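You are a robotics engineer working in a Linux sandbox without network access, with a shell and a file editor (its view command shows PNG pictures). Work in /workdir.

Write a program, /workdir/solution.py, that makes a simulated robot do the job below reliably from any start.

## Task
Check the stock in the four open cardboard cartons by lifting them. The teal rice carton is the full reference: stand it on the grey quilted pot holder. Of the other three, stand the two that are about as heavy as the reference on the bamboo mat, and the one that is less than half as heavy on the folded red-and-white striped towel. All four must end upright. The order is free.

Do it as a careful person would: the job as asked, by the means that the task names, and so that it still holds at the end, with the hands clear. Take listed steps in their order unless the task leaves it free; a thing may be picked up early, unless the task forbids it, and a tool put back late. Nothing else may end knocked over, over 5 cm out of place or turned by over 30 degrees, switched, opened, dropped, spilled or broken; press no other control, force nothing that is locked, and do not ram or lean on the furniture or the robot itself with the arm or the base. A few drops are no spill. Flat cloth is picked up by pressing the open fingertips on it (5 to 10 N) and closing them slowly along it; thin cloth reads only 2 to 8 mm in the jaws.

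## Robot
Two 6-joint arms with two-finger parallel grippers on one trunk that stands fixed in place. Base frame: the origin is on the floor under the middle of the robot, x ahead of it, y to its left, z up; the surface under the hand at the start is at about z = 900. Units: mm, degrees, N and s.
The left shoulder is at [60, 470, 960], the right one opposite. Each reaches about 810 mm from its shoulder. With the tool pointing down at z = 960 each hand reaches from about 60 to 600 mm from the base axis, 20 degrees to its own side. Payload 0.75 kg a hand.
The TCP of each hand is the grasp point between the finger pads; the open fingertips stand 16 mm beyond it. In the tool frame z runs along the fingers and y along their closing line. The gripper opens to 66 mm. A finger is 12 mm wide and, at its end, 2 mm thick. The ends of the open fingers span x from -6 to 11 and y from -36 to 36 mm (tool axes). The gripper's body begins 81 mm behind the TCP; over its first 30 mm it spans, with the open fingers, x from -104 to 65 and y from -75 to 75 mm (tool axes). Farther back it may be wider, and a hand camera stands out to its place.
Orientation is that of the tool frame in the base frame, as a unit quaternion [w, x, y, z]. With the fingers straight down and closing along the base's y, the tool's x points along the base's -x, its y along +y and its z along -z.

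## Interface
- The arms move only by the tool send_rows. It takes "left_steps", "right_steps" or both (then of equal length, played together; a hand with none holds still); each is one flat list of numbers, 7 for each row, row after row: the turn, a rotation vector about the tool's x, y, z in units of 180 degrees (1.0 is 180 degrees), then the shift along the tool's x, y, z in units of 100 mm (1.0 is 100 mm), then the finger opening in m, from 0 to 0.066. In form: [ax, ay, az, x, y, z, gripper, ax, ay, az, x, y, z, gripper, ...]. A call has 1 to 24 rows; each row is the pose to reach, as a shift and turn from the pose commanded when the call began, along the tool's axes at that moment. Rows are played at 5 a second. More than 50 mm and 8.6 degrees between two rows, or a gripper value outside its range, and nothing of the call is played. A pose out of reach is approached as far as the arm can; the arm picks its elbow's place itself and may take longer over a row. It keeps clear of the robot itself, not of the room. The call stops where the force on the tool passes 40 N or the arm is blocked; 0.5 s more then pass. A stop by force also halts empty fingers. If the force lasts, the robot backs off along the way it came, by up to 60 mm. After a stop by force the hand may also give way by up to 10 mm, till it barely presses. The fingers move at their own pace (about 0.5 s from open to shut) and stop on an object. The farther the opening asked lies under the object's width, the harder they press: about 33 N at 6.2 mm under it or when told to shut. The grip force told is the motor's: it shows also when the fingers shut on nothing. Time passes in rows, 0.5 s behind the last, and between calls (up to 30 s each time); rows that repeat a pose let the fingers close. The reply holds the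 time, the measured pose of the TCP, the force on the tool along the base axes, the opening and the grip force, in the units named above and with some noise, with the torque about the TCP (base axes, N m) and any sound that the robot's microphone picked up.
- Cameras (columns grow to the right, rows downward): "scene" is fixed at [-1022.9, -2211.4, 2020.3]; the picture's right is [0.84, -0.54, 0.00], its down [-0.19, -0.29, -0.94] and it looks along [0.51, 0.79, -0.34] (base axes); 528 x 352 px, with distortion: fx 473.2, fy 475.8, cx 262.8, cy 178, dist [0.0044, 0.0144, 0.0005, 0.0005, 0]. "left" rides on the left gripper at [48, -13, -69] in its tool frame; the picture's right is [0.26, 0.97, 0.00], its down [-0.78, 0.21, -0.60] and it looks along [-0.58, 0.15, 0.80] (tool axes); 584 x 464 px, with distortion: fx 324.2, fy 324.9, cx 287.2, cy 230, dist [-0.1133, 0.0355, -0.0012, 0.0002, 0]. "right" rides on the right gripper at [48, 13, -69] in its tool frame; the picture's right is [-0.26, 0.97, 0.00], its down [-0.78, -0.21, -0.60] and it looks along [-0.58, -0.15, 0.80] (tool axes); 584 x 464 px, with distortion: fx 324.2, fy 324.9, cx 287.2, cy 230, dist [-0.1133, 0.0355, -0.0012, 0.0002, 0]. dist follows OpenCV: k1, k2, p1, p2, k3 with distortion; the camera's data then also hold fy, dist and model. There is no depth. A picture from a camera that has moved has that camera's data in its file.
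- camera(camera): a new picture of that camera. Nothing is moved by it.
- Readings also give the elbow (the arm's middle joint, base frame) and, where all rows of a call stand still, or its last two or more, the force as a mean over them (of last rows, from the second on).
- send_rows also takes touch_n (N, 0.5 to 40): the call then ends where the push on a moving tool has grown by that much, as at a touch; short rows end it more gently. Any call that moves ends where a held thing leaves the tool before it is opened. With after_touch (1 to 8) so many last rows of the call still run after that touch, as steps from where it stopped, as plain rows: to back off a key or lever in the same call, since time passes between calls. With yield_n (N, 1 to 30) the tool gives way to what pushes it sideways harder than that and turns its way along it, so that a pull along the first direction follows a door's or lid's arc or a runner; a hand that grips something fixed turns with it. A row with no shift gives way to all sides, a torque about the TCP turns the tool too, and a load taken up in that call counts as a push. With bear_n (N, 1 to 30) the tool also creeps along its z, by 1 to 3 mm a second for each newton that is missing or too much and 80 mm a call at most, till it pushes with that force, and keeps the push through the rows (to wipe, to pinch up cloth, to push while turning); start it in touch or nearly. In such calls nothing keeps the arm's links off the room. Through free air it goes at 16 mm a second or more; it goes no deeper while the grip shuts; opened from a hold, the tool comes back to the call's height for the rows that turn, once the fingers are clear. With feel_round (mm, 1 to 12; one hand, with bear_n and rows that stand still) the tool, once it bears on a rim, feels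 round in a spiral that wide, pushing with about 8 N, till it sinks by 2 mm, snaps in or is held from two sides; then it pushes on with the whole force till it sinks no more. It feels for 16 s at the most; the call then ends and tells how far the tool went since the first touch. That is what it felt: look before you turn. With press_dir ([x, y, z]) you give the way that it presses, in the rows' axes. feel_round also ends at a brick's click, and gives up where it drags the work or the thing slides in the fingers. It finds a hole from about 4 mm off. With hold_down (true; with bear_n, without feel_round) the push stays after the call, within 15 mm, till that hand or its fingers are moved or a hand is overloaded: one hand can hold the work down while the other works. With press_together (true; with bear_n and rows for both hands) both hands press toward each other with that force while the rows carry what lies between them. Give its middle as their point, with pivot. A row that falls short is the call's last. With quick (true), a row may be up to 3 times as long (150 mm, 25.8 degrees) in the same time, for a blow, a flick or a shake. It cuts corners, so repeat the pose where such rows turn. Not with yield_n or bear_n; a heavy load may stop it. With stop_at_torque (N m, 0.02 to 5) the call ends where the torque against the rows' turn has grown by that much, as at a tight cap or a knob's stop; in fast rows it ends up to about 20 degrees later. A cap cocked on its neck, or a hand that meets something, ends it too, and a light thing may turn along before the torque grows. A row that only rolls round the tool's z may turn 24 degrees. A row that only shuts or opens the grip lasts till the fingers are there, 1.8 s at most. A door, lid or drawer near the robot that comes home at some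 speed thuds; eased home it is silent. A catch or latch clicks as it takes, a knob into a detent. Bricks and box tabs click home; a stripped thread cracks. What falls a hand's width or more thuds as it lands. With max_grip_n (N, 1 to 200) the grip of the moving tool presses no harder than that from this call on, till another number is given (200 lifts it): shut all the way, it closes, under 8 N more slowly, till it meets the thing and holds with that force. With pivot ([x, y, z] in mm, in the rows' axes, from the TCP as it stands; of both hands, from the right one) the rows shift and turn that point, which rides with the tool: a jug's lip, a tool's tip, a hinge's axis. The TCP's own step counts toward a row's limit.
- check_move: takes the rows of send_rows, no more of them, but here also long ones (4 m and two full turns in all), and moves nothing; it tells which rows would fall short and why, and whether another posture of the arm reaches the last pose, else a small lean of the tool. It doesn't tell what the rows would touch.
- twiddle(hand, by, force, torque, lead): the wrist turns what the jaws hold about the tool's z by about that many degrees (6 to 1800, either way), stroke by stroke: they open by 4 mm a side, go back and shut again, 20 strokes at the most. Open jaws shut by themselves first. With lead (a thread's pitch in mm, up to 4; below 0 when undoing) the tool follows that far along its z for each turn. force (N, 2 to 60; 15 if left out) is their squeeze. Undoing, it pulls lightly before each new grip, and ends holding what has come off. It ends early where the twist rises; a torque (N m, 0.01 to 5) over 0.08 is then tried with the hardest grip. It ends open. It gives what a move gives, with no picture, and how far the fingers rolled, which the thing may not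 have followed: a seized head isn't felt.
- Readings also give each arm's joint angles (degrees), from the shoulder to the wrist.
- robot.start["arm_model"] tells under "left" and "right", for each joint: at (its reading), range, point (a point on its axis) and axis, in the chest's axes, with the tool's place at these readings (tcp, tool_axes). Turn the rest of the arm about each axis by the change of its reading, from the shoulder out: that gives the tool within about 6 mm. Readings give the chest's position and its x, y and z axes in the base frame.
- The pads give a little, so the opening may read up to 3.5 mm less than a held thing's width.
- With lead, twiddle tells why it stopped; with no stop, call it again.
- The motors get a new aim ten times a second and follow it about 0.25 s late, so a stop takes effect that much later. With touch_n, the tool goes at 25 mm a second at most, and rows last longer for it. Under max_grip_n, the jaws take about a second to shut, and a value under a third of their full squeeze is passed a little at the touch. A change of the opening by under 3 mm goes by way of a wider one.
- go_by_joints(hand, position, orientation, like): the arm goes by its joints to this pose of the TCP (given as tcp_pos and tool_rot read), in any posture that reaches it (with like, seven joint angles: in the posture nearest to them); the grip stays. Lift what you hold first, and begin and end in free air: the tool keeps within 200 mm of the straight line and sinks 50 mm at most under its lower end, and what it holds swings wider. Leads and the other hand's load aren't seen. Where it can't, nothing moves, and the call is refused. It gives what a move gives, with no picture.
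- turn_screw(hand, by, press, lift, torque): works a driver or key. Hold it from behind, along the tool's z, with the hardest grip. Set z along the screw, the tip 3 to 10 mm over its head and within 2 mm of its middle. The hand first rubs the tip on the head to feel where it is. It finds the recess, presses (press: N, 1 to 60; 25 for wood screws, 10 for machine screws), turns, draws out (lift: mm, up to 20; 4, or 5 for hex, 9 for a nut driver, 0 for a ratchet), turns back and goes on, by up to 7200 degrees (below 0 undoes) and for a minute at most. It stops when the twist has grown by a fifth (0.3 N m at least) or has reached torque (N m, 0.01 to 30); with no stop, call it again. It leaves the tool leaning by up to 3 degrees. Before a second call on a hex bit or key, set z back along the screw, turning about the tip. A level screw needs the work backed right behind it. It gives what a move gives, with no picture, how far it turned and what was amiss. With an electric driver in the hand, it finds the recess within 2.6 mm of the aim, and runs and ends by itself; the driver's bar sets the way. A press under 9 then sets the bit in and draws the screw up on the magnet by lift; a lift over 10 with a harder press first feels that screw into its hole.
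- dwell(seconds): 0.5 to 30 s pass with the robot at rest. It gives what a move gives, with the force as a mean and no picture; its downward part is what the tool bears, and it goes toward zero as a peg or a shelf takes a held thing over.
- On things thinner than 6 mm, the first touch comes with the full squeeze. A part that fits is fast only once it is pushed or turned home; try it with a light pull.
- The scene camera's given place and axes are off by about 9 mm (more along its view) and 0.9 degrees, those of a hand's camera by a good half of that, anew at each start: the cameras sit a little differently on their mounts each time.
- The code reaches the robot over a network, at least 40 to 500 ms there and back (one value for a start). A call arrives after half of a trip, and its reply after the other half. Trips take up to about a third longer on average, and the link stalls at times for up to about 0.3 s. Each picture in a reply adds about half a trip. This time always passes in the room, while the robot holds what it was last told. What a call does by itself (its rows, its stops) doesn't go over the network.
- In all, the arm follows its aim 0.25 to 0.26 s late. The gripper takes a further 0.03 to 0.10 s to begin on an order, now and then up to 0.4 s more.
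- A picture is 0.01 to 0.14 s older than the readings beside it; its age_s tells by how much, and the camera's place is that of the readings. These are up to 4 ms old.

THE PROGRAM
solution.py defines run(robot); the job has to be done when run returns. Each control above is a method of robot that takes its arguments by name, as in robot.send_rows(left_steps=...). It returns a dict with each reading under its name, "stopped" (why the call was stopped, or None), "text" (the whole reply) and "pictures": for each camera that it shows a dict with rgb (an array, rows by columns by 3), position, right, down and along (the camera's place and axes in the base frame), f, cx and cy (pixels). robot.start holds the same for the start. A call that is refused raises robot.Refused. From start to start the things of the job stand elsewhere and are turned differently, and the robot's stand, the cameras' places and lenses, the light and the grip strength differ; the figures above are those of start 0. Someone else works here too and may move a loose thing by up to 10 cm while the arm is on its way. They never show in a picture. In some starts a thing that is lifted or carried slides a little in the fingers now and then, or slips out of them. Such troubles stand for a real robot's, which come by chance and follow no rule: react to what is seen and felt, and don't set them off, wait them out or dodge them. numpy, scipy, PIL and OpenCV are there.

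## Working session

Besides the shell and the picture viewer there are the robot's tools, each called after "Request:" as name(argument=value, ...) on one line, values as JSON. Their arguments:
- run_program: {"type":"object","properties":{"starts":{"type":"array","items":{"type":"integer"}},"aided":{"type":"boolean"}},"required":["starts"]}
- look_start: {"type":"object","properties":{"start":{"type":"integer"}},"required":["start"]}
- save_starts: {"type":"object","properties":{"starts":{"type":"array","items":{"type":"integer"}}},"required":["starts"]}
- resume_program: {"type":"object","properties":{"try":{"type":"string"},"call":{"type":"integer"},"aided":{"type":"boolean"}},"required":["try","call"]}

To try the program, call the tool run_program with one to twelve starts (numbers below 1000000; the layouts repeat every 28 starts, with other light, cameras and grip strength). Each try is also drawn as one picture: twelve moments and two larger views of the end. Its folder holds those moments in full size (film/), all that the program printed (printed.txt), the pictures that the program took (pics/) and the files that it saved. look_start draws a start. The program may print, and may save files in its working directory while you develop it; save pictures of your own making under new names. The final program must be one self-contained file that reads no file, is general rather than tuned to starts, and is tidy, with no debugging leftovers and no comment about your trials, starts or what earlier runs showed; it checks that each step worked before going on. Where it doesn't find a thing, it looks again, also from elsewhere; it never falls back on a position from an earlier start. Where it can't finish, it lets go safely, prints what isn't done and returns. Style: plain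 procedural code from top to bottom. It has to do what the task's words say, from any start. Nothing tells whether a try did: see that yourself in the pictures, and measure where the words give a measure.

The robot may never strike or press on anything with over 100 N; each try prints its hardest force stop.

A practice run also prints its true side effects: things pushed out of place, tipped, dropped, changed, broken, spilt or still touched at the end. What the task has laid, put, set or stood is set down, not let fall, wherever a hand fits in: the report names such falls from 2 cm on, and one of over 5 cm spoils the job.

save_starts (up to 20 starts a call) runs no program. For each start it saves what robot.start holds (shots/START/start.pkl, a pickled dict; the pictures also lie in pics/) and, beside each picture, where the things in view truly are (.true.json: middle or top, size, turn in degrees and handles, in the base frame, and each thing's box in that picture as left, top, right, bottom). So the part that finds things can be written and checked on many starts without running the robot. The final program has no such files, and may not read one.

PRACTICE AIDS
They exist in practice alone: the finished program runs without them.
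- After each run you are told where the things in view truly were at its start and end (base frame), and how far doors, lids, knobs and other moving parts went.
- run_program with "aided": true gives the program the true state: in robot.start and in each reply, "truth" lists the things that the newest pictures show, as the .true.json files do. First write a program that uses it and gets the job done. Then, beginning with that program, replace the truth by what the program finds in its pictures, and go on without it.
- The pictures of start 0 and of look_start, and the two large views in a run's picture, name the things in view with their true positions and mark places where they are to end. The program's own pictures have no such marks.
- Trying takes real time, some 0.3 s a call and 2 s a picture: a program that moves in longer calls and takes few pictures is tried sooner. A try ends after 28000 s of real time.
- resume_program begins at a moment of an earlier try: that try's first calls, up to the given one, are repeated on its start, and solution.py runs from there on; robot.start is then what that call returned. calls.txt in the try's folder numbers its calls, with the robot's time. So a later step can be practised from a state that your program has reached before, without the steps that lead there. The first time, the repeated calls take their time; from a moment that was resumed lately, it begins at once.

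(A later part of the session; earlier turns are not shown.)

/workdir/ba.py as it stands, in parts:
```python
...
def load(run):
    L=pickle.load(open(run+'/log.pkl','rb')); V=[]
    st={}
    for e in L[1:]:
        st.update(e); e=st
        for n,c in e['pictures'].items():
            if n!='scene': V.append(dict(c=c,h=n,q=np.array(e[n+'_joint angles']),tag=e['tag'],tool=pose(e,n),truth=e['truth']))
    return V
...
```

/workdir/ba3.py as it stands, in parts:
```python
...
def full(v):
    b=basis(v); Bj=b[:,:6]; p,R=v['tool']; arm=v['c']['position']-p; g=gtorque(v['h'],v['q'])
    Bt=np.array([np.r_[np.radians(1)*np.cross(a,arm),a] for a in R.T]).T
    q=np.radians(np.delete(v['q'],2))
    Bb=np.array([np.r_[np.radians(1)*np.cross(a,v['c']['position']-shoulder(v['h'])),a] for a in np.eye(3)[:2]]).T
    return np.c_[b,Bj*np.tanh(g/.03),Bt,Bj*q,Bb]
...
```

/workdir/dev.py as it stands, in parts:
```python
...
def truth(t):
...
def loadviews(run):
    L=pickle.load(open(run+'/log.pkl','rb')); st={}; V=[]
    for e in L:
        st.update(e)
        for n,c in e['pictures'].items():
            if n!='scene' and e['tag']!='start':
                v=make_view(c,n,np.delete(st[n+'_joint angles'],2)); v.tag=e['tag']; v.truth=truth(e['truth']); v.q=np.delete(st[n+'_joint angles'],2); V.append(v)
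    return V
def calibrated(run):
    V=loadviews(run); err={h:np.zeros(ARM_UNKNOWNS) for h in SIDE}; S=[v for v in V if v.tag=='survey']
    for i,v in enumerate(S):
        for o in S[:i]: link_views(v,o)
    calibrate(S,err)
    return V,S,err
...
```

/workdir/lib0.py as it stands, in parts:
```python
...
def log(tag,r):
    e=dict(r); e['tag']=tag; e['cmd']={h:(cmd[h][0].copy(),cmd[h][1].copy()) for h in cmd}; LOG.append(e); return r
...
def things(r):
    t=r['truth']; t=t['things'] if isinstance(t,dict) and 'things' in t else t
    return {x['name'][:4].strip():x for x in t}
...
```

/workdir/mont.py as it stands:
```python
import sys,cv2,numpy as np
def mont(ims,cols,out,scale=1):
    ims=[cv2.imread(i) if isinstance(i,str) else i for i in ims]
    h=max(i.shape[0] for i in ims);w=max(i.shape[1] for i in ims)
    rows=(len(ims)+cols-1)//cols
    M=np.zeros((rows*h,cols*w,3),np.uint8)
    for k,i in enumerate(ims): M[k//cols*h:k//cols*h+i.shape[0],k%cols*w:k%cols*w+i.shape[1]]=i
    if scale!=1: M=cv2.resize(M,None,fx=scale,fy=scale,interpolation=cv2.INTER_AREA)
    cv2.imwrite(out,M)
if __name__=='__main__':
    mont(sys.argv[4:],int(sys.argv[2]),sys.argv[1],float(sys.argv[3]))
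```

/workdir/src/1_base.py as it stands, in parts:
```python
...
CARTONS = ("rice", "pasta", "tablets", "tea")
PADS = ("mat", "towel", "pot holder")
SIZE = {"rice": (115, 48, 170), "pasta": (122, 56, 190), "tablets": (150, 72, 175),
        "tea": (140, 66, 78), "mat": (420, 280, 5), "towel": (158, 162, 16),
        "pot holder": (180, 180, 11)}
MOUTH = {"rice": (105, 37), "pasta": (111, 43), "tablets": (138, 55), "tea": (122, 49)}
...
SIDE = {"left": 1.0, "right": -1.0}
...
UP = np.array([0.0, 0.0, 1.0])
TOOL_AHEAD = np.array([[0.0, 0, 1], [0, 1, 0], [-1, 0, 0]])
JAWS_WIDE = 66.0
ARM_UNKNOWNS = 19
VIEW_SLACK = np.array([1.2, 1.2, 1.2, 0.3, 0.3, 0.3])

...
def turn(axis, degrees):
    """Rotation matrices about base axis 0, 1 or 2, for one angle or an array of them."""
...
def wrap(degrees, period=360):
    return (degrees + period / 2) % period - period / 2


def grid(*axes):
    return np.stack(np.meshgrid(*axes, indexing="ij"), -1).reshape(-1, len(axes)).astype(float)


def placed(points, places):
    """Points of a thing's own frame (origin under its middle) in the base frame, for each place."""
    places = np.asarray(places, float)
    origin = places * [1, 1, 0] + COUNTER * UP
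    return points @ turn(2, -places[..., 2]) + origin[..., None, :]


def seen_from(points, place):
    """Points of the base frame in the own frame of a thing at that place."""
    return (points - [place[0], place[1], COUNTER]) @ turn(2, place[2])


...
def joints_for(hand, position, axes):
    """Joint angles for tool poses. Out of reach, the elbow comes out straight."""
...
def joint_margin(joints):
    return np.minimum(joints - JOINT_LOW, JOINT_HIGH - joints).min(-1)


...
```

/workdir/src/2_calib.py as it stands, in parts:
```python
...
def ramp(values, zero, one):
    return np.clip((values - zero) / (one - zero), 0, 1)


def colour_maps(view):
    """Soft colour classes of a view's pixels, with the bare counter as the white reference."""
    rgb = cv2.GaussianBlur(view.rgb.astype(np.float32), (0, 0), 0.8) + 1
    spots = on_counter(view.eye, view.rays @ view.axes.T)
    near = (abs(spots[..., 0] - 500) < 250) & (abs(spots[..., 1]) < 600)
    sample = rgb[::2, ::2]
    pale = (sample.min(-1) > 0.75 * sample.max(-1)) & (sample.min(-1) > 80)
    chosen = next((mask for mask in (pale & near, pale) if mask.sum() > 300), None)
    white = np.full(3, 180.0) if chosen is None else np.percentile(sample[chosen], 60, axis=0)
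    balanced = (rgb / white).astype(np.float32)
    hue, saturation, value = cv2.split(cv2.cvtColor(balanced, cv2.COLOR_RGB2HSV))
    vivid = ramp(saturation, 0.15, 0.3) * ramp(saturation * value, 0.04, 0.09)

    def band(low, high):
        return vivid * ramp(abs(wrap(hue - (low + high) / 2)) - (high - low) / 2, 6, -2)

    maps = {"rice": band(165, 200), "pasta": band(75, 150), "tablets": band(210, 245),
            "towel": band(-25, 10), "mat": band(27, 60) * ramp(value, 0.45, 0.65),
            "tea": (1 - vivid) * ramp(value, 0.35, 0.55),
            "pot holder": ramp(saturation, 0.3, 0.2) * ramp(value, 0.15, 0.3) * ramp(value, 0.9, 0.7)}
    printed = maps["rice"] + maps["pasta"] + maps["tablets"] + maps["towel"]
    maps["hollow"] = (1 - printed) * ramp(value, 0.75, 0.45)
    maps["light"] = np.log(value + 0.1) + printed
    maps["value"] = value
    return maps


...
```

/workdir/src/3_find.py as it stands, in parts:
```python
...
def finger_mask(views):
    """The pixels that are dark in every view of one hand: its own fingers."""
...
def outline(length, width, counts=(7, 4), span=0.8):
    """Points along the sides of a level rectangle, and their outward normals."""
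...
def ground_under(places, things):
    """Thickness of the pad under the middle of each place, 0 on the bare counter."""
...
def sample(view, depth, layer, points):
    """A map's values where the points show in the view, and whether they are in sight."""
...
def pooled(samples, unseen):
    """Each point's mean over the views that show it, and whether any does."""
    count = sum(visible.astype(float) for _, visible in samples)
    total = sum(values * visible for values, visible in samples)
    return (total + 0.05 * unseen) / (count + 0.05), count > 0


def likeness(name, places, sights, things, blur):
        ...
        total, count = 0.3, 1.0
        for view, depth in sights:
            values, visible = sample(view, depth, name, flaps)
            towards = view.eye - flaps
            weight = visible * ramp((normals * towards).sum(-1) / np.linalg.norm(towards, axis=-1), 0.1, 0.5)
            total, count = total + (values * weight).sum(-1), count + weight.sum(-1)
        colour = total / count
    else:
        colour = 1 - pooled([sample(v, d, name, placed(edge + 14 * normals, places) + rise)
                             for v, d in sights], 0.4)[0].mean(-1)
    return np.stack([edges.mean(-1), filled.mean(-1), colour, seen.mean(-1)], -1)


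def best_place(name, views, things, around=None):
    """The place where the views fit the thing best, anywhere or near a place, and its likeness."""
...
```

View /workdir/v/m1.png

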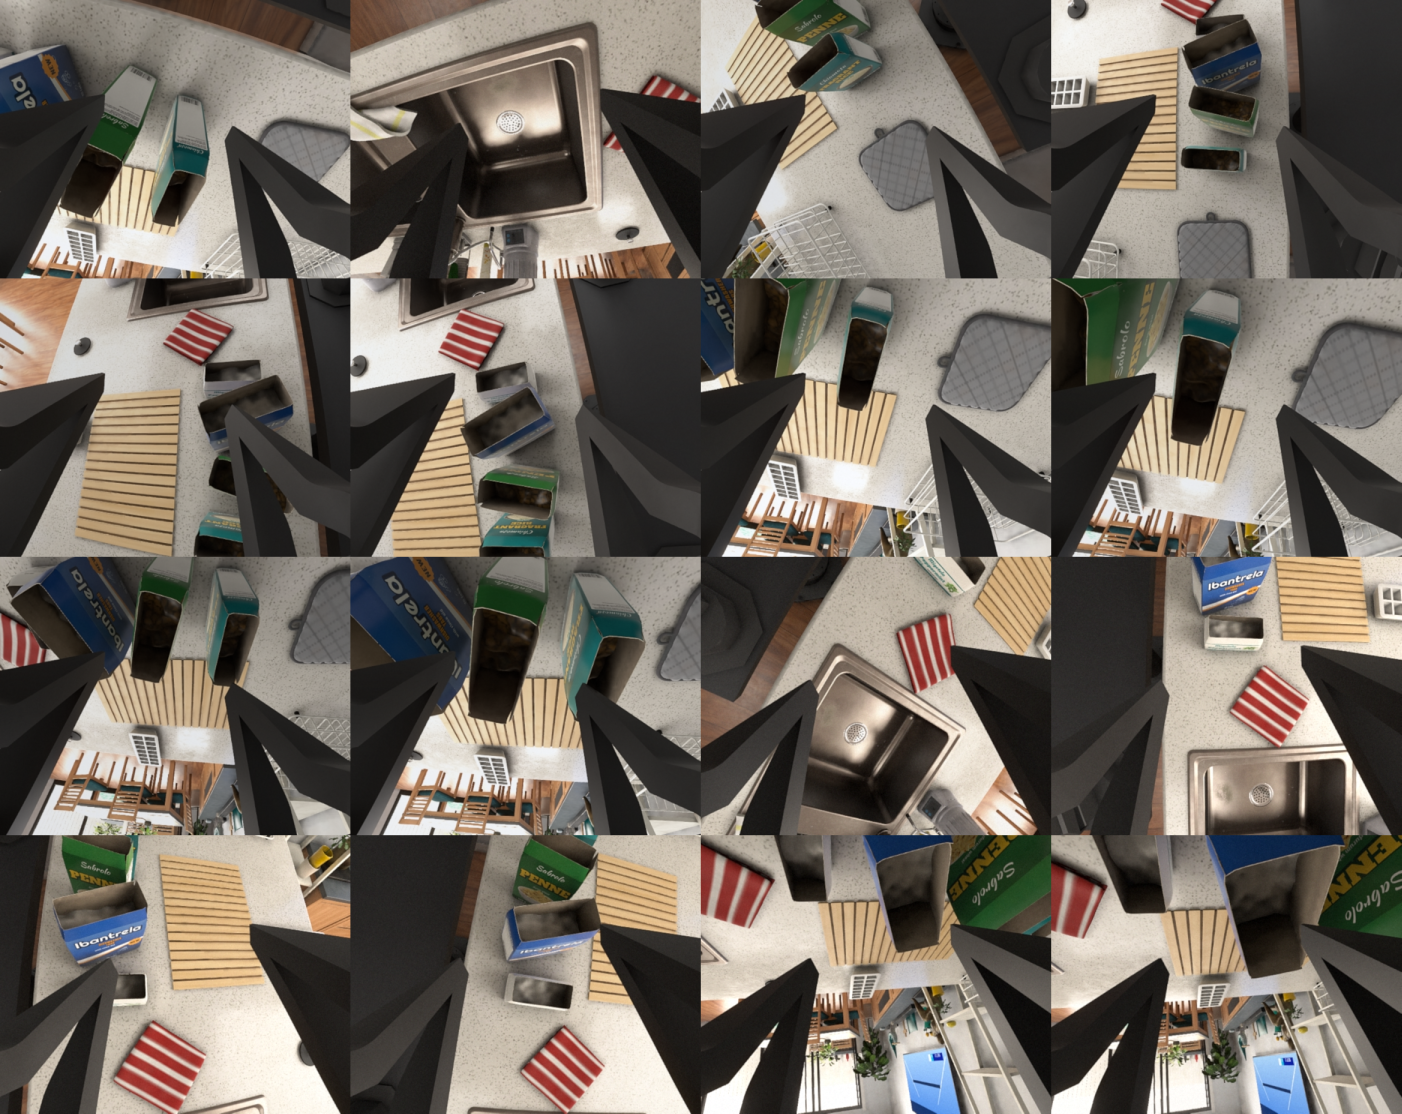

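```bash
cd /workdir && cat > t4.py <<'EOF'
from dev import *
ims=[]
for run in sorted(os.path.dirname(f) for f in glob.glob('runs/00[89]*/log.pkl'))[:12]:
    V=loadviews(run); S=[v for v in V if v.tag=='survey']
    for v in (S[0],S[4]):
        g=cv2.cvtColor(v.rgb,cv2.COLOR_RGB2BGR)
        ims+= [g, cv2.cvtColor((v.maps['pot holder']*255).astype(np.uint8),cv2.COLOR_GRAY2BGR)]
mont(ims,8,'v/m1.png',0.36)
EOF
python3 t4.py
```

```text
(no output)
```

View /workdir/v/m1.png

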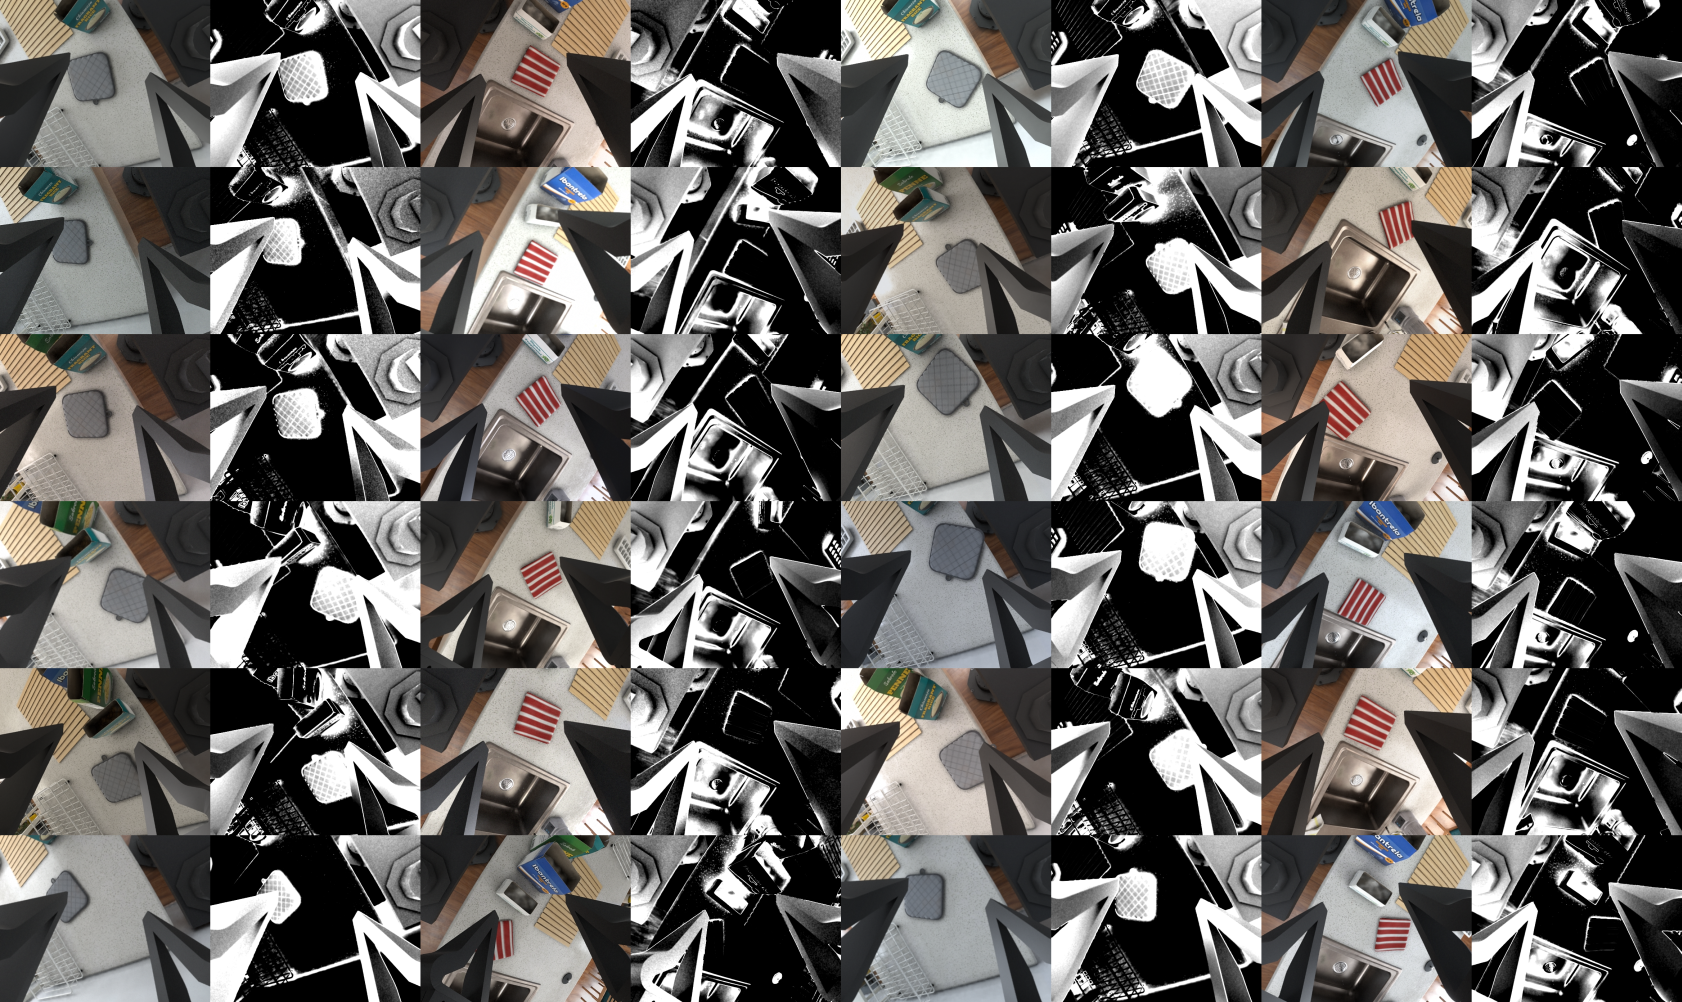

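```bash
cd /workdir && python3 - <<'EOF'
import re
s=open('src/1_base.py').read()
s=s.replace('"towel": (158, 162, 16)','"towel": (152, 157, 16)').replace('"pot holder": (180, 180, 11)','"pot holder": (186, 186, 11)')
open('src/1_base.py','w').write(s)
s=open('src/2_calib.py').read()
s=s.replace('''    maps["light"] =''','''    maps["bare"] = (1 - vivid) * ramp(value, 0.6, 0.85)
    maps["light"] =''')
open('src/2_calib.py','w').write(s)
s=open('src/3_find.py').read()
s=s.replace('''        colour = 1 - pooled([sample(v, d, name, placed(edge + 14 * normals, places) + rise)
                             for v, d in sights], 0.4)[0].mean(-1)''','''        border = placed(edge + 14 * normals, places)
        colour = pooled([sample(v, d, "bare", border) for v, d in sights], 0.5)[0].mean(-1)''')
open('src/3_find.py','w').write(s)
EOF
cat > mkcache.py <<'EOF'
from dev import *
os.makedirs('cache',exist_ok=True)
for run in sorted(os.path.dirname(f) for f in glob.glob('runs/00[89]*/log.pkl')):
    V,S,err=calibrated(run)
    for h in SIDE:
        m=finger_mask([v for v in S if v.hand==h])
        for v in V:
            if v.hand==h: v.hidden=m
    T={}; [T.update(v.truth) for v in S]; th={n:T[n] for n in CARTONS}; o=[]
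    for n in PADS:
        t=time.time(); th[n],s=best_place(n,S,th); d=th[n]-T[n]; d[2]=wrap(d[2],90); o.append(f"{n[:3]} {np.round(d)} {np.round(s*100)} {time.time()-t:.1f}")
    print(run[-2:],*o)
EOF
python3 mkcache.py
```

```text
t0 mat [-9.  7.  0.] [ 96.  86.  99. 100.] 0.4 tow [-9. -0.  1.] [ 55.  99.  98. 100.] 0.5 pot [-18.   4.  -0.] [ 33.  90.  84. 100.] 1.5
t2 mat [-4. -2. -1.] [82. 77. 98. 98.] 0.4 tow [-10.  -4.   0.] [ 48.  98.  93. 100.] 0.5 pot [-3. -6. -0.] [ 38.  89.  93. 100.] 1.6
t6 mat [-10.  21.   0.] [55. 71. 90. 98.] 0.4 tow [-7. 16.  2.] [ 60.  97.  74. 100.] 0.5 pot [-31.  12.  -6.] [ 22.  70.  86. 100.] 1.5
10 mat [ 5. -9. -1.] [ 88.  80.  92. 100.] 0.4 tow [-0. -3. -0.] [ 52.  99.  96. 100.] 0.4 pot [ 8. -2. -0.] [42. 89. 84. 90.] 1.4
14 mat [-6.  4. -0.] [ 90.  79.  90. 100.] 0.4 tow [-9.  2.  0.] [ 58.  99.  99. 100.] 0.4 pot [-3. -1. -1.] [ 38.  94.  92. 100.] 1.4
16 mat [-2.  8.  0.] [ 99.  88.  97. 100.] 0.4 tow [4. 1. 1.] [ 50.  99.  89. 100.] 0.5 pot [-2.  1. -0.] [ 43.  99.  74. 100.] 1.3
18 mat [-9. 11.  0.] [ 96.  86.  98. 100.] 0.5 tow [-6. 14.  0.] [ 44.  98.  99. 100.] 0.5 pot [-12.   1.   1.] [49. 93. 76. 98.] 1.6
20 mat [-6.  2. -0.] [ 91.  70.  99. 100.] 0.4 tow [-10.   5.  -0.] [ 41.  98.  82. 100.] 0.4 pot [-5. -5.  1.] [ 40.  99.  81. 100.] 1.2
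22 mat [-1. -9. -1.] [ 97.  84.  95. 100.] 0.4 tow [0. 1. 1.] [ 44.  93.  93. 100.] 0.4 pot [ 1. -7. -0.] [45. 97. 85. 98.] 1.4
23 mat [ 2.  2. -0.] [ 88.  78.  92. 100.] 0.3 tow [ 0. -5.  1.] [ 51.  99.  98. 100.] 0.4 pot [ 1. -5.  1.] [46. 97. 62. 85.] 1.3
26 mat [-1. 12.  0.] [ 81.  81.  96. 100.] 0.3 tow [ 2. 14. -0.] [62. 86. 81. 70.] 0.4 pot [-3.  6.  0.] [ 39.  81.  95. 100.] 1.0
t3 mat [-10.  -2.  -0.] [ 95.  76.  99. 100.] 0.4 tow [-13.  -1.   0.] [ 48.  99.  99. 100.] 0.4 pot [-10.  -1.   0.] [ 29.  83.  94. 100.] 1.3
t4 mat [-0. 10.  1.] [ 94.  87.  92. 100.] 0.4 tow [0. 9. 1.] [ 45.  92.  94. 100.] 0.4 pot [-8. 10. -0.] [ 27.  92.  77. 100.] 1.3
t5 mat [ 4.  7. -0.] [ 97.  85.  98. 100.] 0.4 tow [ 1.  6. -0.] [ 74.  99.  99. 100.] 0.5 pot [ 8.  5. -0.] [ 49.  98.  83. 100.] 1.4
t7 mat [-1.  6.  0.] [ 89.  79.  90. 100.] 0.4 tow [-0.  3.  0.] [ 66.  95.  78. 100.] 0.4 pot [-4.  3. -0.] [ 32.  93.  91. 100.] 1.4
```

```bash
cd /workdir && ls runs/00[3-7]*/pics/*.png | grep -v scene | grep -v 000_ | wc -l; python3 mont.py v/m1.png 6 0.45 $(ls runs/00[567]*/pics/*.png | grep -v scene | grep -v 000_ | head -30)
```

```text
19
```

View /workdir/v/m1.png

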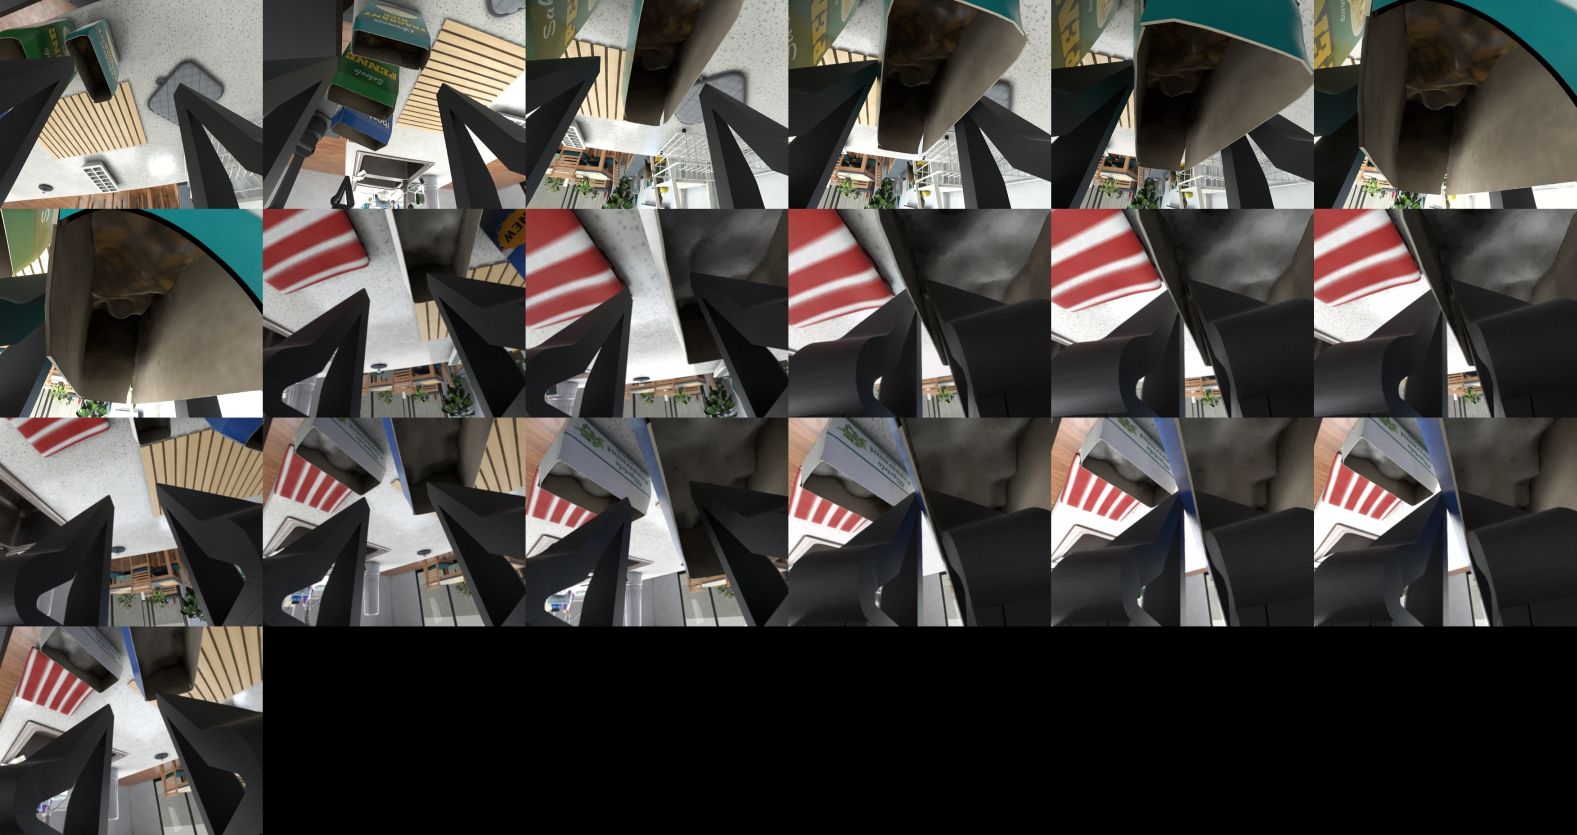

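```bash
cd /workdir && python3 - <<'EOF'
s=open('src/1_base.py').read()
s=s.replace('''ARM_UNKNOWNS = 19
''','''PINCH_POINT = np.array([2.5, 0.0, 15.0])
WALL = 4.0
CARRY_HEIGHT = 36.0
ARM_UNKNOWNS = 19
''')
open('src/1_base.py','w').write(s)
EOF
cat > src/4_plan.py <<'EOF'

# ---------------------------------------------------------------- planning

def hand_balls(hand, opening):
    """Balls (x, y, z in the tool frame, radius) that cover the gripper's body and its fingers."""
    body = [(54, -13 * SIDE[hand], -80, 17), (-88, 0, -123, 33), (-50, 0, -130, 24),
            (0, 0, -145, 42), (0, 0, -200, 45)]
    body += [(x, y, -96, 18) for x, y in grid((-14, 14), (-63, -32, 0, 32, 63))]
    fingers = [(2.5 + x * (7.5 + 0.17 * back), y * (opening / 2 + 1 + 0.18 * back), 16 - back, 1 + 0.2 * back)
               for x, y, back in grid((-1, 1), (-1, 1), (0, 20, 42, 66))]
    return np.array(body), np.array(fingers)


def gap_to_box(points, size):
    """Distance from points of a standing thing's own frame to that thing, below 0 inside it."""
    beyond = abs(points) - np.multiply(size, [0.5, 0.5, 1])
    return np.linalg.norm(np.maximum(beyond, 0), axis=-1) + np.minimum(beyond.max(-1), 0)


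def gap_to_cartons(points, things, but=None):
    gap = np.full(points.shape[:-1], 500.0)
    for name in CARTONS:
        if name in things and name != but:
            size = SIZE[name] + ground_under(things[name], things) * UP
            gap = np.minimum(gap, gap_to_box(seen_from(points, things[name]), size))
    return gap


def hand_gap(hand, position, axes, opening, things, but=None):
    """Least distance between the gripper and the cartons, for each pose."""
    balls = np.vstack(hand_balls(hand, opening))
    middles = position[..., None, :] + balls[:, :3] @ np.swapaxes(axes, -1, -2)
    return (gap_to_cartons(middles, things, but) - balls[:, 3]).min(-1)


def footprint(name, places):
    return placed(outline(*SIZE[name][:2], counts=(7, 3), span=1.0)[0], places)


def margin_on(pad, name, places, things):
    """How far inside the pad's edge a carton stands at each place, below 0 where it juts out."""
    local = seen_from(footprint(name, places), things[pad])
    return (np.divide(SIZE[pad][:2], 2) - abs(local[..., :2])).min((-1, -2))


def grip_pose(grip, places, rise=0.0, back=0.0):
    """The tool's pose for a grip on a carton at each place, raised and drawn back along the fingers."""
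    axes = turn(2, np.asarray(places)[..., 2]) @ grip.axes
    position = placed(grip.tcp[None], places)[..., 0, :] + np.multiply.outer(rise, UP)
    return position - back * axes[..., 2], axes


def grips_on(name):
    """Ways to hold a carton over its middle: by either long wall or, if it is slim, across both."""
    length, width, height = SIZE[name]
    for hand in SIDE:
        body, _ = hand_balls(hand, 0)
        for heading, tilt, side in grid((0, 180), range(-55, 56, 5), (-1, 0, 1)):
            play = (JAWS_WIDE - width) / 2 if side == 0 else 14.0
            axes = turn(2, heading) @ turn(1, 90 - tilt) @ TOOL_AHEAD
            past_end_wall = (length / 2 - 20) / np.tan(np.radians(abs(tilt) + 20)) - 7
            for depth in range(36, 17, -3):
                tcp = [0, side * (width - WALL) / 2, height - depth] - axes @ PINCH_POINT
                body_gap = (gap_to_box(tcp + body[:, :3] @ axes.T, SIZE[name]) - body[:, 3]).min()
                if play > 4 and body_gap > 8 and (side == 0 or depth < past_end_wall):
                    cost = abs(tilt - 5) / 50 + ((36 - depth) / 12) ** 2 + ((14 - play) / 6) ** 2
                    yield SimpleNamespace(hand=hand, tcp=tcp, axes=axes, depth=depth, cost=cost, tilt=tilt,
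                                          width=WALL if side else width, play=play,
                                          opening=2 * play + (WALL if side else width))
                    break


def shortfall(value, least, ample):
    """A cost that is 0 from an ample value on, 1 at the least that will do and infinite under it."""
    return np.where(value < least, np.inf, ramp(value, ample, least) ** 2)


def strain(hand, pose):
    return 2 * shortfall(joint_margin(joints_for(hand, *pose)), 0, 22)


def pick_cost(name, grip, things):
    place = things[name]
    ground = ground_under(place, things)
    low = grip_pose(grip, place, ground)
    high = grip_pose(grip, place, ground + CARRY_HEIGHT + 10)
    hover = grip_pose(grip, place, ground + grip.depth + 15, 25)
    gap = min(hand_gap(grip.hand, *low, grip.opening, things, name),
              hand_gap(grip.hand, *hover, JAWS_WIDE, things, name) - 10)
    return grip.cost + max(strain(grip.hand, pose) for pose in (low, high, hover)) + 3 * shortfall(gap, 3, 25)


def drop_cost(name, grip, places, things):
    ground = ground_under(places, things)
    low, high = grip_pose(grip, places, ground), grip_pose(grip, places, ground + grip.depth + 10)
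    cost = np.maximum(strain(grip.hand, low), strain(grip.hand, high))
    able = np.isfinite(cost)
    gap = hand_gap(grip.hand, low[0][able], low[1][able], grip.opening, things, name)
    cost[able] += 3 * shortfall(gap, 15, 45)
    return cost


def low_route(name, grip, goal, things):
    """Places along the best way to carry the carton just over the counter, and that way's cost."""
    start = things[name]
    turning = wrap(goal[2] - start[2])
    share = np.linspace(0, 1, 16)[1:, None]
    routes = []
    for turned in (turning, turning - 360 * np.sign(turning)):
        end = np.r_[goal[:2], start[2] + turned]
        bends = grid((0, 70, 140), (-120, -50, 0, 50, 120), (0, turned / 2))
        for bend in np.vstack([start + bends, (start + end) / 2 + bends - turned / 2 * UP]):
            routes.append(np.vstack([start, start + share * (bend - start), bend + share * (end - bend)]))
    routes = np.array(routes)
    pose = grip_pose(grip, routes, CARRY_HEIGHT)
    jumps = abs(np.diff(joints_for(grip.hand, *pose), axis=1)).max((1, 2))
    gap = np.minimum(gap_to_cartons(footprint(name, routes), things, name).min(-1),
                     hand_gap(grip.hand, *pose, grip.width, things, name))
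    steps = np.linalg.norm(np.diff(routes, axis=1), axis=-1) + 0.1
    toll = 1 + strain(grip.hand, pose) + 8 * shortfall(gap, min(gap[0, 0] - 3, 18), 50)
    cost = (toll[:, 1:] * steps).sum(1) / 500 + np.where(jumps > 60, np.inf, 0)
    return routes[cost.argmin()], cost.min()


def places_on(pad, name, things):
    """Free places for a carton on a pad, with a cost for standing near its edge or another carton."""
    length, width, _ = SIZE[pad]
    spots = grid(np.linspace(-0.4, 0.4, 21) * length, np.linspace(-0.4, 0.4, 21) * width, [0])
    places = (placed(spots, things[pad])[:, None] * [1, 1, 0]
              + np.outer(things[pad][2] + np.arange(0, 360, 10), UP)).reshape(-1, 3)
    margin = margin_on(pad, name, places, things)
    ample = min(margin.max(), 55)
    gap = gap_to_cartons(footprint(name, places), things, name).min(-1)
    cost = 3 * shortfall(margin, min(14, ample - 6), ample) + 2 * shortfall(gap, 28, 150)
    return places[np.isfinite(cost)], cost[np.isfinite(cost)]


def stopovers(pad, name, things):
    """Places on the mat that bring a carton well nearer to a pad that one grip can't take it to."""
    places, cost = places_on("mat", name, things)
    left_over = np.linalg.norm(places[:, :2] - things[pad][:2], axis=1)
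    nearer = left_over < np.linalg.norm(things[name][:2] - things[pad][:2]) - 30
    return places[nearer], (cost + left_over / 60)[nearer]


def plan_carry(name, grips, places, place_costs, things):
    """The cheapest of these grips with a way to one of these places, or None."""
    effort = np.linalg.norm(places[:, :2] - things[name][:2], axis=1) + abs(wrap(places[:, 2] - things[name][2]))
    options = []
    for grip, grip_cost in grips:
        costs = grip_cost + place_costs + drop_cost(name, grip, places, things)
        for _ in range(3):
            if np.isfinite(costs).any():
                k = (costs + effort / 500).argmin()
                options.append((costs[k] + effort[k] / 700, costs[k], grip, places[k]))
                costs[np.linalg.norm(wrap(places - places[k], np.array([9999, 9999, 360])), axis=1) < 60] = np.inf
    best, lowest = None, np.inf
    for at_least, cost, grip, place in sorted(options, key=lambda option: option[0])[:25]:
        if at_least < lowest - 0.3:
            route, route_cost = low_route(name, grip, place, things)
            if cost + route_cost < lowest:
                lowest = cost + route_cost
                best = SimpleNamespace(name=name, grip=grip, route=route, cost=lowest)
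    return best


def plan_move(name, pad, things):
    """A plan that takes a standing carton to its pad or, failing that, nearer to it."""
    grips = [(grip, pick_cost(name, grip, things)) for grip in grips_on(name)]
    grips = [(grip, cost) for grip, cost in grips if np.isfinite(cost)]
    plan = plan_carry(name, grips, *places_on(pad, name, things), things)
    if plan is None and "mat" in things:
        plan = plan_carry(name, grips, *stopovers(pad, name, things), things)
    return plan

EOF
cat > t5.py <<'EOF'
from dev import *
import json
def layout(s):
    T={}
    for f in glob.glob(f'shots/{s}/**/*.true.json',recursive=True):
        t=json.load(open(f)); T.update(truth(t['things'] if isinstance(t,dict) else t))
    return T
if __name__=='__main__':
  goal=dict(rice='pot holder',pasta='mat',tablets='mat',tea='towel')
  if len(sys.argv)>1: goal['tea']='mat'; goal[sys.argv[1]]='towel'
  for s in range(28):
    T=layout(s)
    if len(T)<7: print(s,'missing',set(SIZE)-set(T)); continue
    o=[];t=time.time()
    for n in CARTONS:
      for k in range(3):
        p=plan_move(n,goal[n],T)
        if p is None: o.append(n+' NONE'); break
        g=p.grip; e=p.route[-1]
        o.append(f"{n[:3]} {g.hand[0]} t{g.tilt:.0f} d{g.depth} w{g.width:.0f} m{margin_on(goal[n],n,e,T):.0f} j{joint_margin(joints_for(g.hand,*grip_pose(g,p.route,40))).min():.0f} r{e[2]-T[n][2]:.0f} c{p.cost:.1f}")
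        T[n]=e
        if margin_on(goal[n],n,e,T)>-5: break
    print(s,' | '.join(o),round(time.time()-t))
EOF
python3 t5.py
```

```text
0 ric l t5 d36 w4 m35 j28 r-28 c0.4 | pas l t30 d27 w4 m31 j12 r64 c3.3 | tab r t35 d30 w4 m56 j20 r0 c1.7 | tea r t5 d36 w4 m8 j46 r3 c0.4 2
1 ric l t10 d36 w4 m34 j27 r1 c0.7 | pas l t50 d36 w56 m53 j24 r4 c3.7 | tab r t30 d36 w4 m54 j24 r28 c1.7 | tea r t5 d36 w4 m8 j32 r-86 c0.4 2
2 ric l t5 d36 w4 m35 j25 r32 c0.6 | pas l t55 d36 w56 m51 j25 r-18 c3.8 | tab r t35 d30 w4 m40 j15 r18 c2.9 | tea r t5 d36 w4 m8 j44 r-26 c0.5 2
3 ric l t20 d36 w4 m35 j24 r-32 c1.2 | pas r t35 d21 w4 m45 j11 r-98 c3.8 | tab r t-45 d18 w4 m20 j4 r-2 c8.5 | tea r t10 d36 w4 m8 j31 r25 c0.7 2
4 ric l t5 d36 w4 m35 j26 r-34 c0.4 | pas l t-25 d33 w4 m45 j17 r20 c2.0 | tab r t40 d24 w4 m44 j10 r10 c2.8 | tea r t5 d36 w4 m8 j46 r-2 c0.5 3
5 ric l t5 d36 w4 m35 j26 r0 c0.7 | pas l t30 d27 w4 m31 j15 r-7 c2.9 | tab r t35 d30 w4 m56 j13 r0 c2.1 | tea r t5 d36 w4 m8 j35 r-85 c0.6 2
6 ric l t15 d36 w4 m35 j28 r-29 c0.6 | pas l t55 d36 w56 m17 j11 r-36 c7.3 | tab r t40 d24 w4 m40 j13 r-6 c4.4 | tea r t5 d36 w4 m8 j42 r-24 c0.5 2
7 ric l t15 d36 w4 m35 j35 r-3 c0.7 | pas r t45 d36 w56 m62 j3 r30 c7.9 | tablets NONE | tea r t5 d36 w4 m8 j39 r-83 c0.4 2
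8 ric l t5 d36 w4 m34 j28 r2 c0.6 | pas l t-30 d27 w4 m31 j17 r-10 c2.9 | tab r t-45 d18 w4 m37 j3 r18 c6.6 | tea r t5 d36 w4 m8 j38 r73 c0.4 2
9 missing {'tea', 'pot holder', 'towel', 'tablets', 'rice', 'pasta', 'mat'}
10 ric l t5 d36 w4 m35 j30 r7 c0.5 | pas l t35 d21 w4 m45 j8 r16 c3.7 | tab l t-45 d18 w4 m20 j5 r-19 c8.4 | tea r t5 d36 w4 m8 j34 r-36 c0.4 2
11 ric l t15 d36 w4 m35 j31 r20 c0.7 | pas r t35 d21 w4 m45 j-4 r1 c3.7 | tab r t-45 d18 w4 m31 j5 r2 c6.8 | tea r t5 d36 w4 m8 j30 r13 c0.3 2
12 ric l t5 d36 w4 m35 j27 r-6 c0.3 | pas l t50 d36 w56 m51 j26 r-16 c3.8 | tab r t40 d24 w4 m40 j14 r8 c3.1 | tea r t5 d36 w4 m8 j34 r71 c0.5 2
13 ric l t5 d36 w4 m35 j28 r-22 c0.4 | pas l t50 d36 w56 m51 j27 r-3 c3.7 | tab r t-40 d24 w4 m40 j15 r4 c3.8 | tea r t5 d36 w4 m8 j44 r-65 c0.6 3
14 ric l t5 d36 w4 m35 j28 r-25 c0.4 | pas l t30 d27 w4 m45 j16 r-5 c1.9 | tab r t40 d24 w4 m40 j18 r-42 c3.9 | tea r t5 d36 w4 m8 j45 r-17 c0.5 3
15 ric l t10 d36 w4 m35 j28 r-45 c0.6 | pas r t-35 d21 w4 m48 j1 r-16 c6.8 | tab l t-45 d18 w4 m26 j9 r12 c6.8 | tea r t5 d36 w4 m8 j47 r-23 c0.4 2
16 ric l t5 d36 w4 m35 j29 r15 c0.3 | pas l t30 d27 w4 m31 j15 r7 c3.0 | tab r t35 d30 w4 m54 j23 r-18 c1.4 | tea r t5 d36 w4 m8 j31 r-85 c0.4 3
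17 ric l t5 d36 w4 m35 j28 r-33 c0.6 | pas l t-30 d27 w4 m31 j14 r-29 c3.8 | tab r t35 d30 w4 m56 j20 r-14 c1.9 | tea r t5 d36 w4 m8 j43 r-4 c0.3 2
18 ric l t5 d36 w4 m35 j32 r37 c0.5 | pas l t25 d33 w4 m45 j15 r-34 c1.6 | tab l t40 d24 w4 m42 j9 r-50 c4.8 | tea r t5 d36 w4 m8 j36 r-63 c0.5 3
19 ric l t10 d36 w4 m35 j17 r4 c1.9 | pas l t-35 d21 w4 m19 j4 r-10 c6.1 | tab r t35 d30 w4 m40 j17 r25 c2.6 | tea r t5 d36 w4 m8 j41 r-68 c0.4 2
20 ric l t5 d36 w4 m34 j26 r-1 c0.5 | pas r t30 d27 w4 m48 j18 r-1 c2.6 | tab r t40 d24 w4 m36 j12 r84 c4.5 | tea r t5 d36 w4 m8 j39 r79 c0.5 3
21 ric l t15 d36 w4 m35 j26 r18 c0.9 | pas r t30 d27 w4 m45 j14 r-30 c2.2 | tab r t45 d18 w4 m38 j7 r72 c5.9 | tea r t5 d36 w4 m8 j27 r-90 c0.7 2
22 ric l t5 d36 w4 m35 j30 r-3 c0.5 | pas l t25 d33 w4 m59 j21 r69 c1.8 | tab l t45 d18 w4 m24 j2 r-72 c8.8 | tea r t5 d36 w4 m8 j37 r-54 c0.5 3
23 ric l t5 d36 w4 m35 j28 r-27 c0.4 | pas l t-30 d27 w4 m45 j13 r-3 c2.3 | tab l t45 d18 w4 m31 j2 r-40 c7.8 | tea r t5 d36 w4 m8 j38 r1 c0.5 3
24 ric l t5 d36 w4 m34 j28 r-5 c0.5 | pas l t50 d36 w56 m51 j23 r-39 c4.5 | tab r t-45 d18 w4 m40 j10 r-15 c5.3 | tea r t5 d36 w4 m8 j43 r-9 c0.5 2
25 ric l t5 d36 w4 m35 j27 r-4 c0.4 | pas l t50 d36 w56 m53 j25 r-8 c3.6 | tab r t30 d36 w4 m56 j21 r0 c1.8 | tea r t5 d36 w4 m8 j42 r-35 c0.4 2
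26 rice NONE | pas r t35 d21 w4 m51 j15 r10 c5.6 | tab r t-40 d24 w4 m31 j11 r6 c5.4 | tea r t5 d36 w4 m8 j46 r-50 c0.4 3
27 ric l t10 d36 w4 m35 j30 r7 c0.5 | pas l t50 d36 w56 m51 j26 r-30 c3.7 | tab r t35 d30 w4 m60 j20 r10 c2.0 | tea r t5 d36 w4 m8 j46 r57 c0.4 2
```

```bash
cd /workdir && python3 - <<'EOF'
from dev import *
s=pickle.load(open('shots/0/start.pkl','rb'))
m=s['arm_model']['left']
print([ (j['at'],j['range']) for j in (m['joints'] if isinstance(m,dict) and 'joints' in m else m)])
for k in range(28):
    f=f'shots/{k}/start.pkl'
    if os.path.exists(f):
        s=pickle.load(open(f,'rb')); print(k,np.array(s['left_tcp_pos']).round(),np.array(s['left_joint angles']).round(),np.array(s['right_tcp_pos']).round(),np.array(s['right_joint angles']).round(),s['chest position'])
EOF
head -20 runs/008_start6/printed.txt; head -12 runs/008_start6/calls.txt | cut -c1-250
```

```text
frag 4.0 15
past 6.0 40
dish 6.0 15
tea 24.0 0
1 1.0 s send_rows
2 2.1 s send_rows
3 5.2 s send_rows
4 8.7 s send_rows
5 8.8 s camera
6 11.0 s send_rows
7 11.2 s camera
8 13.7 s send_rows
9 13.9 s camera
10 16.3 s send_rows
11 16.5 s camera
12 19.4 s send_rowsTraceback (most recent call last):
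  File "<stdin>", line 4, in <module>
TypeError: string indices must be integers, not 'str'
```

```bash
cd /workdir && python3 - <<'EOF'
from dev import *
s=pickle.load(open('shots/0/start.pkl','rb'))
m=s['arm_model']['left']
print(m['range'] if 'range' in m else m)
for k in range(28):
    f=f'shots/{k}/start.pkl'
    if os.path.exists(f):
        s=pickle.load(open(f,'rb')); print(k,*[np.array(s[n]).round().astype(int).tolist() for n in('left_tcp_pos','left_joint angles','right_tcp_pos','right_joint angles')])
EOF
```

```text
[[-175.0, 175.0], [-104.0, 70.0], [0.0, 0.0], [2.0, 178.0], [-175.0, 175.0], [-105.0, 126.0], [-175.0, 175.0]]
0 [261, 128, 1108] [60, 9, 0, 69, 0, 102, 60] [270, -108, 1108] [60, 14, 0, 62, 0, 104, 60]
1 [271, 104, 1108] [60, 15, 0, 61, 0, 105, 60] [299, -192, 1108] [49, 3, 0, 77, 0, 101, 49]
2 [273, 99, 1108] [60, 16, 0, 59, 0, 105, 60] [314, -165, 1108] [50, 9, 0, 69, 0, 102, 50]
3 [286, 50, 1107] [62, 31, 0, 36, 0, 114, 62] [285, -210, 1136] [49, -1, 0, 76, 0, 105, 49]
4 [302, 186, 1142] [50, 6, 0, 67, 0, 108, 50] [279, -80, 1107] [61, 21, 0, 52, 0, 108, 61]
5 [280, 78, 1108] [61, 22, 0, 51, 0, 108, 61] [314, -164, 1108] [50, 9, 0, 69, 0, 102, 50]
6 [353, 690, 1096] [-37, 3, 0, 79, 0, 100, -37] [263, -121, 1109] [60, 10, 0, 67, 0, 103, 60]
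7 [280, 78, 1108] [61, 22, 0, 51, 0, 108, 61] [292, -201, 1108] [49, 0, 0, 80, 0, 100, 49]
8 [308, 175, 1143] [50, 8, 0, 63, 0, 109, 50] [279, -81, 1108] [61, 21, 0, 52, 0, 108, 61]
10 [276, 222, 1139] [49, -4, 0, 79, 0, 105, 49] [300, -470, 1158] [0, -19, 0, 91, 0, 109, 0]
11 [280, 76, 1107] [61, 22, 0, 50, 0, 108, 61] [333, -252, 1108] [38, -1, 0, 82, 0, 100, 38]
12 [264, 120, 1108] [60, 11, 0, 67, 0, 103, 60] [256, -138, 1138] [60, 8, 0, 65, 0, 108, 60]
13 [265, 120, 1143] [60, 13, 0, 56, 0, 111, 60] [267, -111, 1109] [60, 13, 0, 64, 0, 104, 60]
14 [312, 168, 1110] [50, 8, 0, 70, 0, 102, 50] [285, -55, 1107] [62, 29, 0, 39, 0, 113, 61]
15 [278, 86, 1130] [60, 22, 0, 46, 0, 113, 60] [300, -188, 1108] [50, 3, 0, 76, 0, 101, 49]
16 [267, 118, 1109] [60, 12, 0, 66, 0, 104, 60] [266, -116, 1109] [60, 12, 0, 66, 0, 103, 60]
17 [264, 120, 1108] [60, 11, 0, 67, 0, 103, 60] [267, -115, 1108] [60, 12, 0, 65, 0, 104, 60]
18 [296, 195, 1112] [49, 2, 0, 78, 0, 100, 49] [301, -470, 1158] [0, -19, 0, 91, 0, 109, 0]
19 [280, 77, 1108] [61, 22, 0, 50, 0, 108, 61] [263, -122, 1108] [60, 10, 0, 68, 0, 103, 60]
20 [278, 83, 1131] [61, 23, 0, 44, 0, 114, 60] [294, -197, 1141] [49, 3, 0, 71, 0, 107, 49]
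21 [279, 82, 1108] [61, 21, 0, 52, 0, 108, 60] [335, -252, 1109] [38, 0, 0, 81, 0, 100, 38]
22 [269, 230, 1162] [49, -4, 0, 75, 0, 110, 49] [300, -470, 1158] [0, -19, 0, 91, 0, 109, 0]
23 [313, 167, 1109] [50, 8, 0, 70, 0, 102, 50] [285, -54, 1108] [62, 29, 0, 39, 0, 113, 62]
24 [310, 170, 1108] [50, 8, 0, 71, 0, 102, 50] [262, -125, 1109] [60, 10, 0, 68, 0, 103, 60]
25 [284, 60, 1107] [61, 27, 0, 42, 0, 112, 61] [294, -198, 1109] [49, 1, 0, 79, 0, 100, 49]
26 [301, 470, 1158] [0, -19, 0, 91, 0, 109, 0] [304, -288, 1176] [37, -6, 0, 74, 0, 112, 37]
27 [275, 93, 1108] [60, 18, 0, 57, 0, 106, 60] [295, -196, 1109] [49, 2, 0, 79, 0, 100, 49]
```

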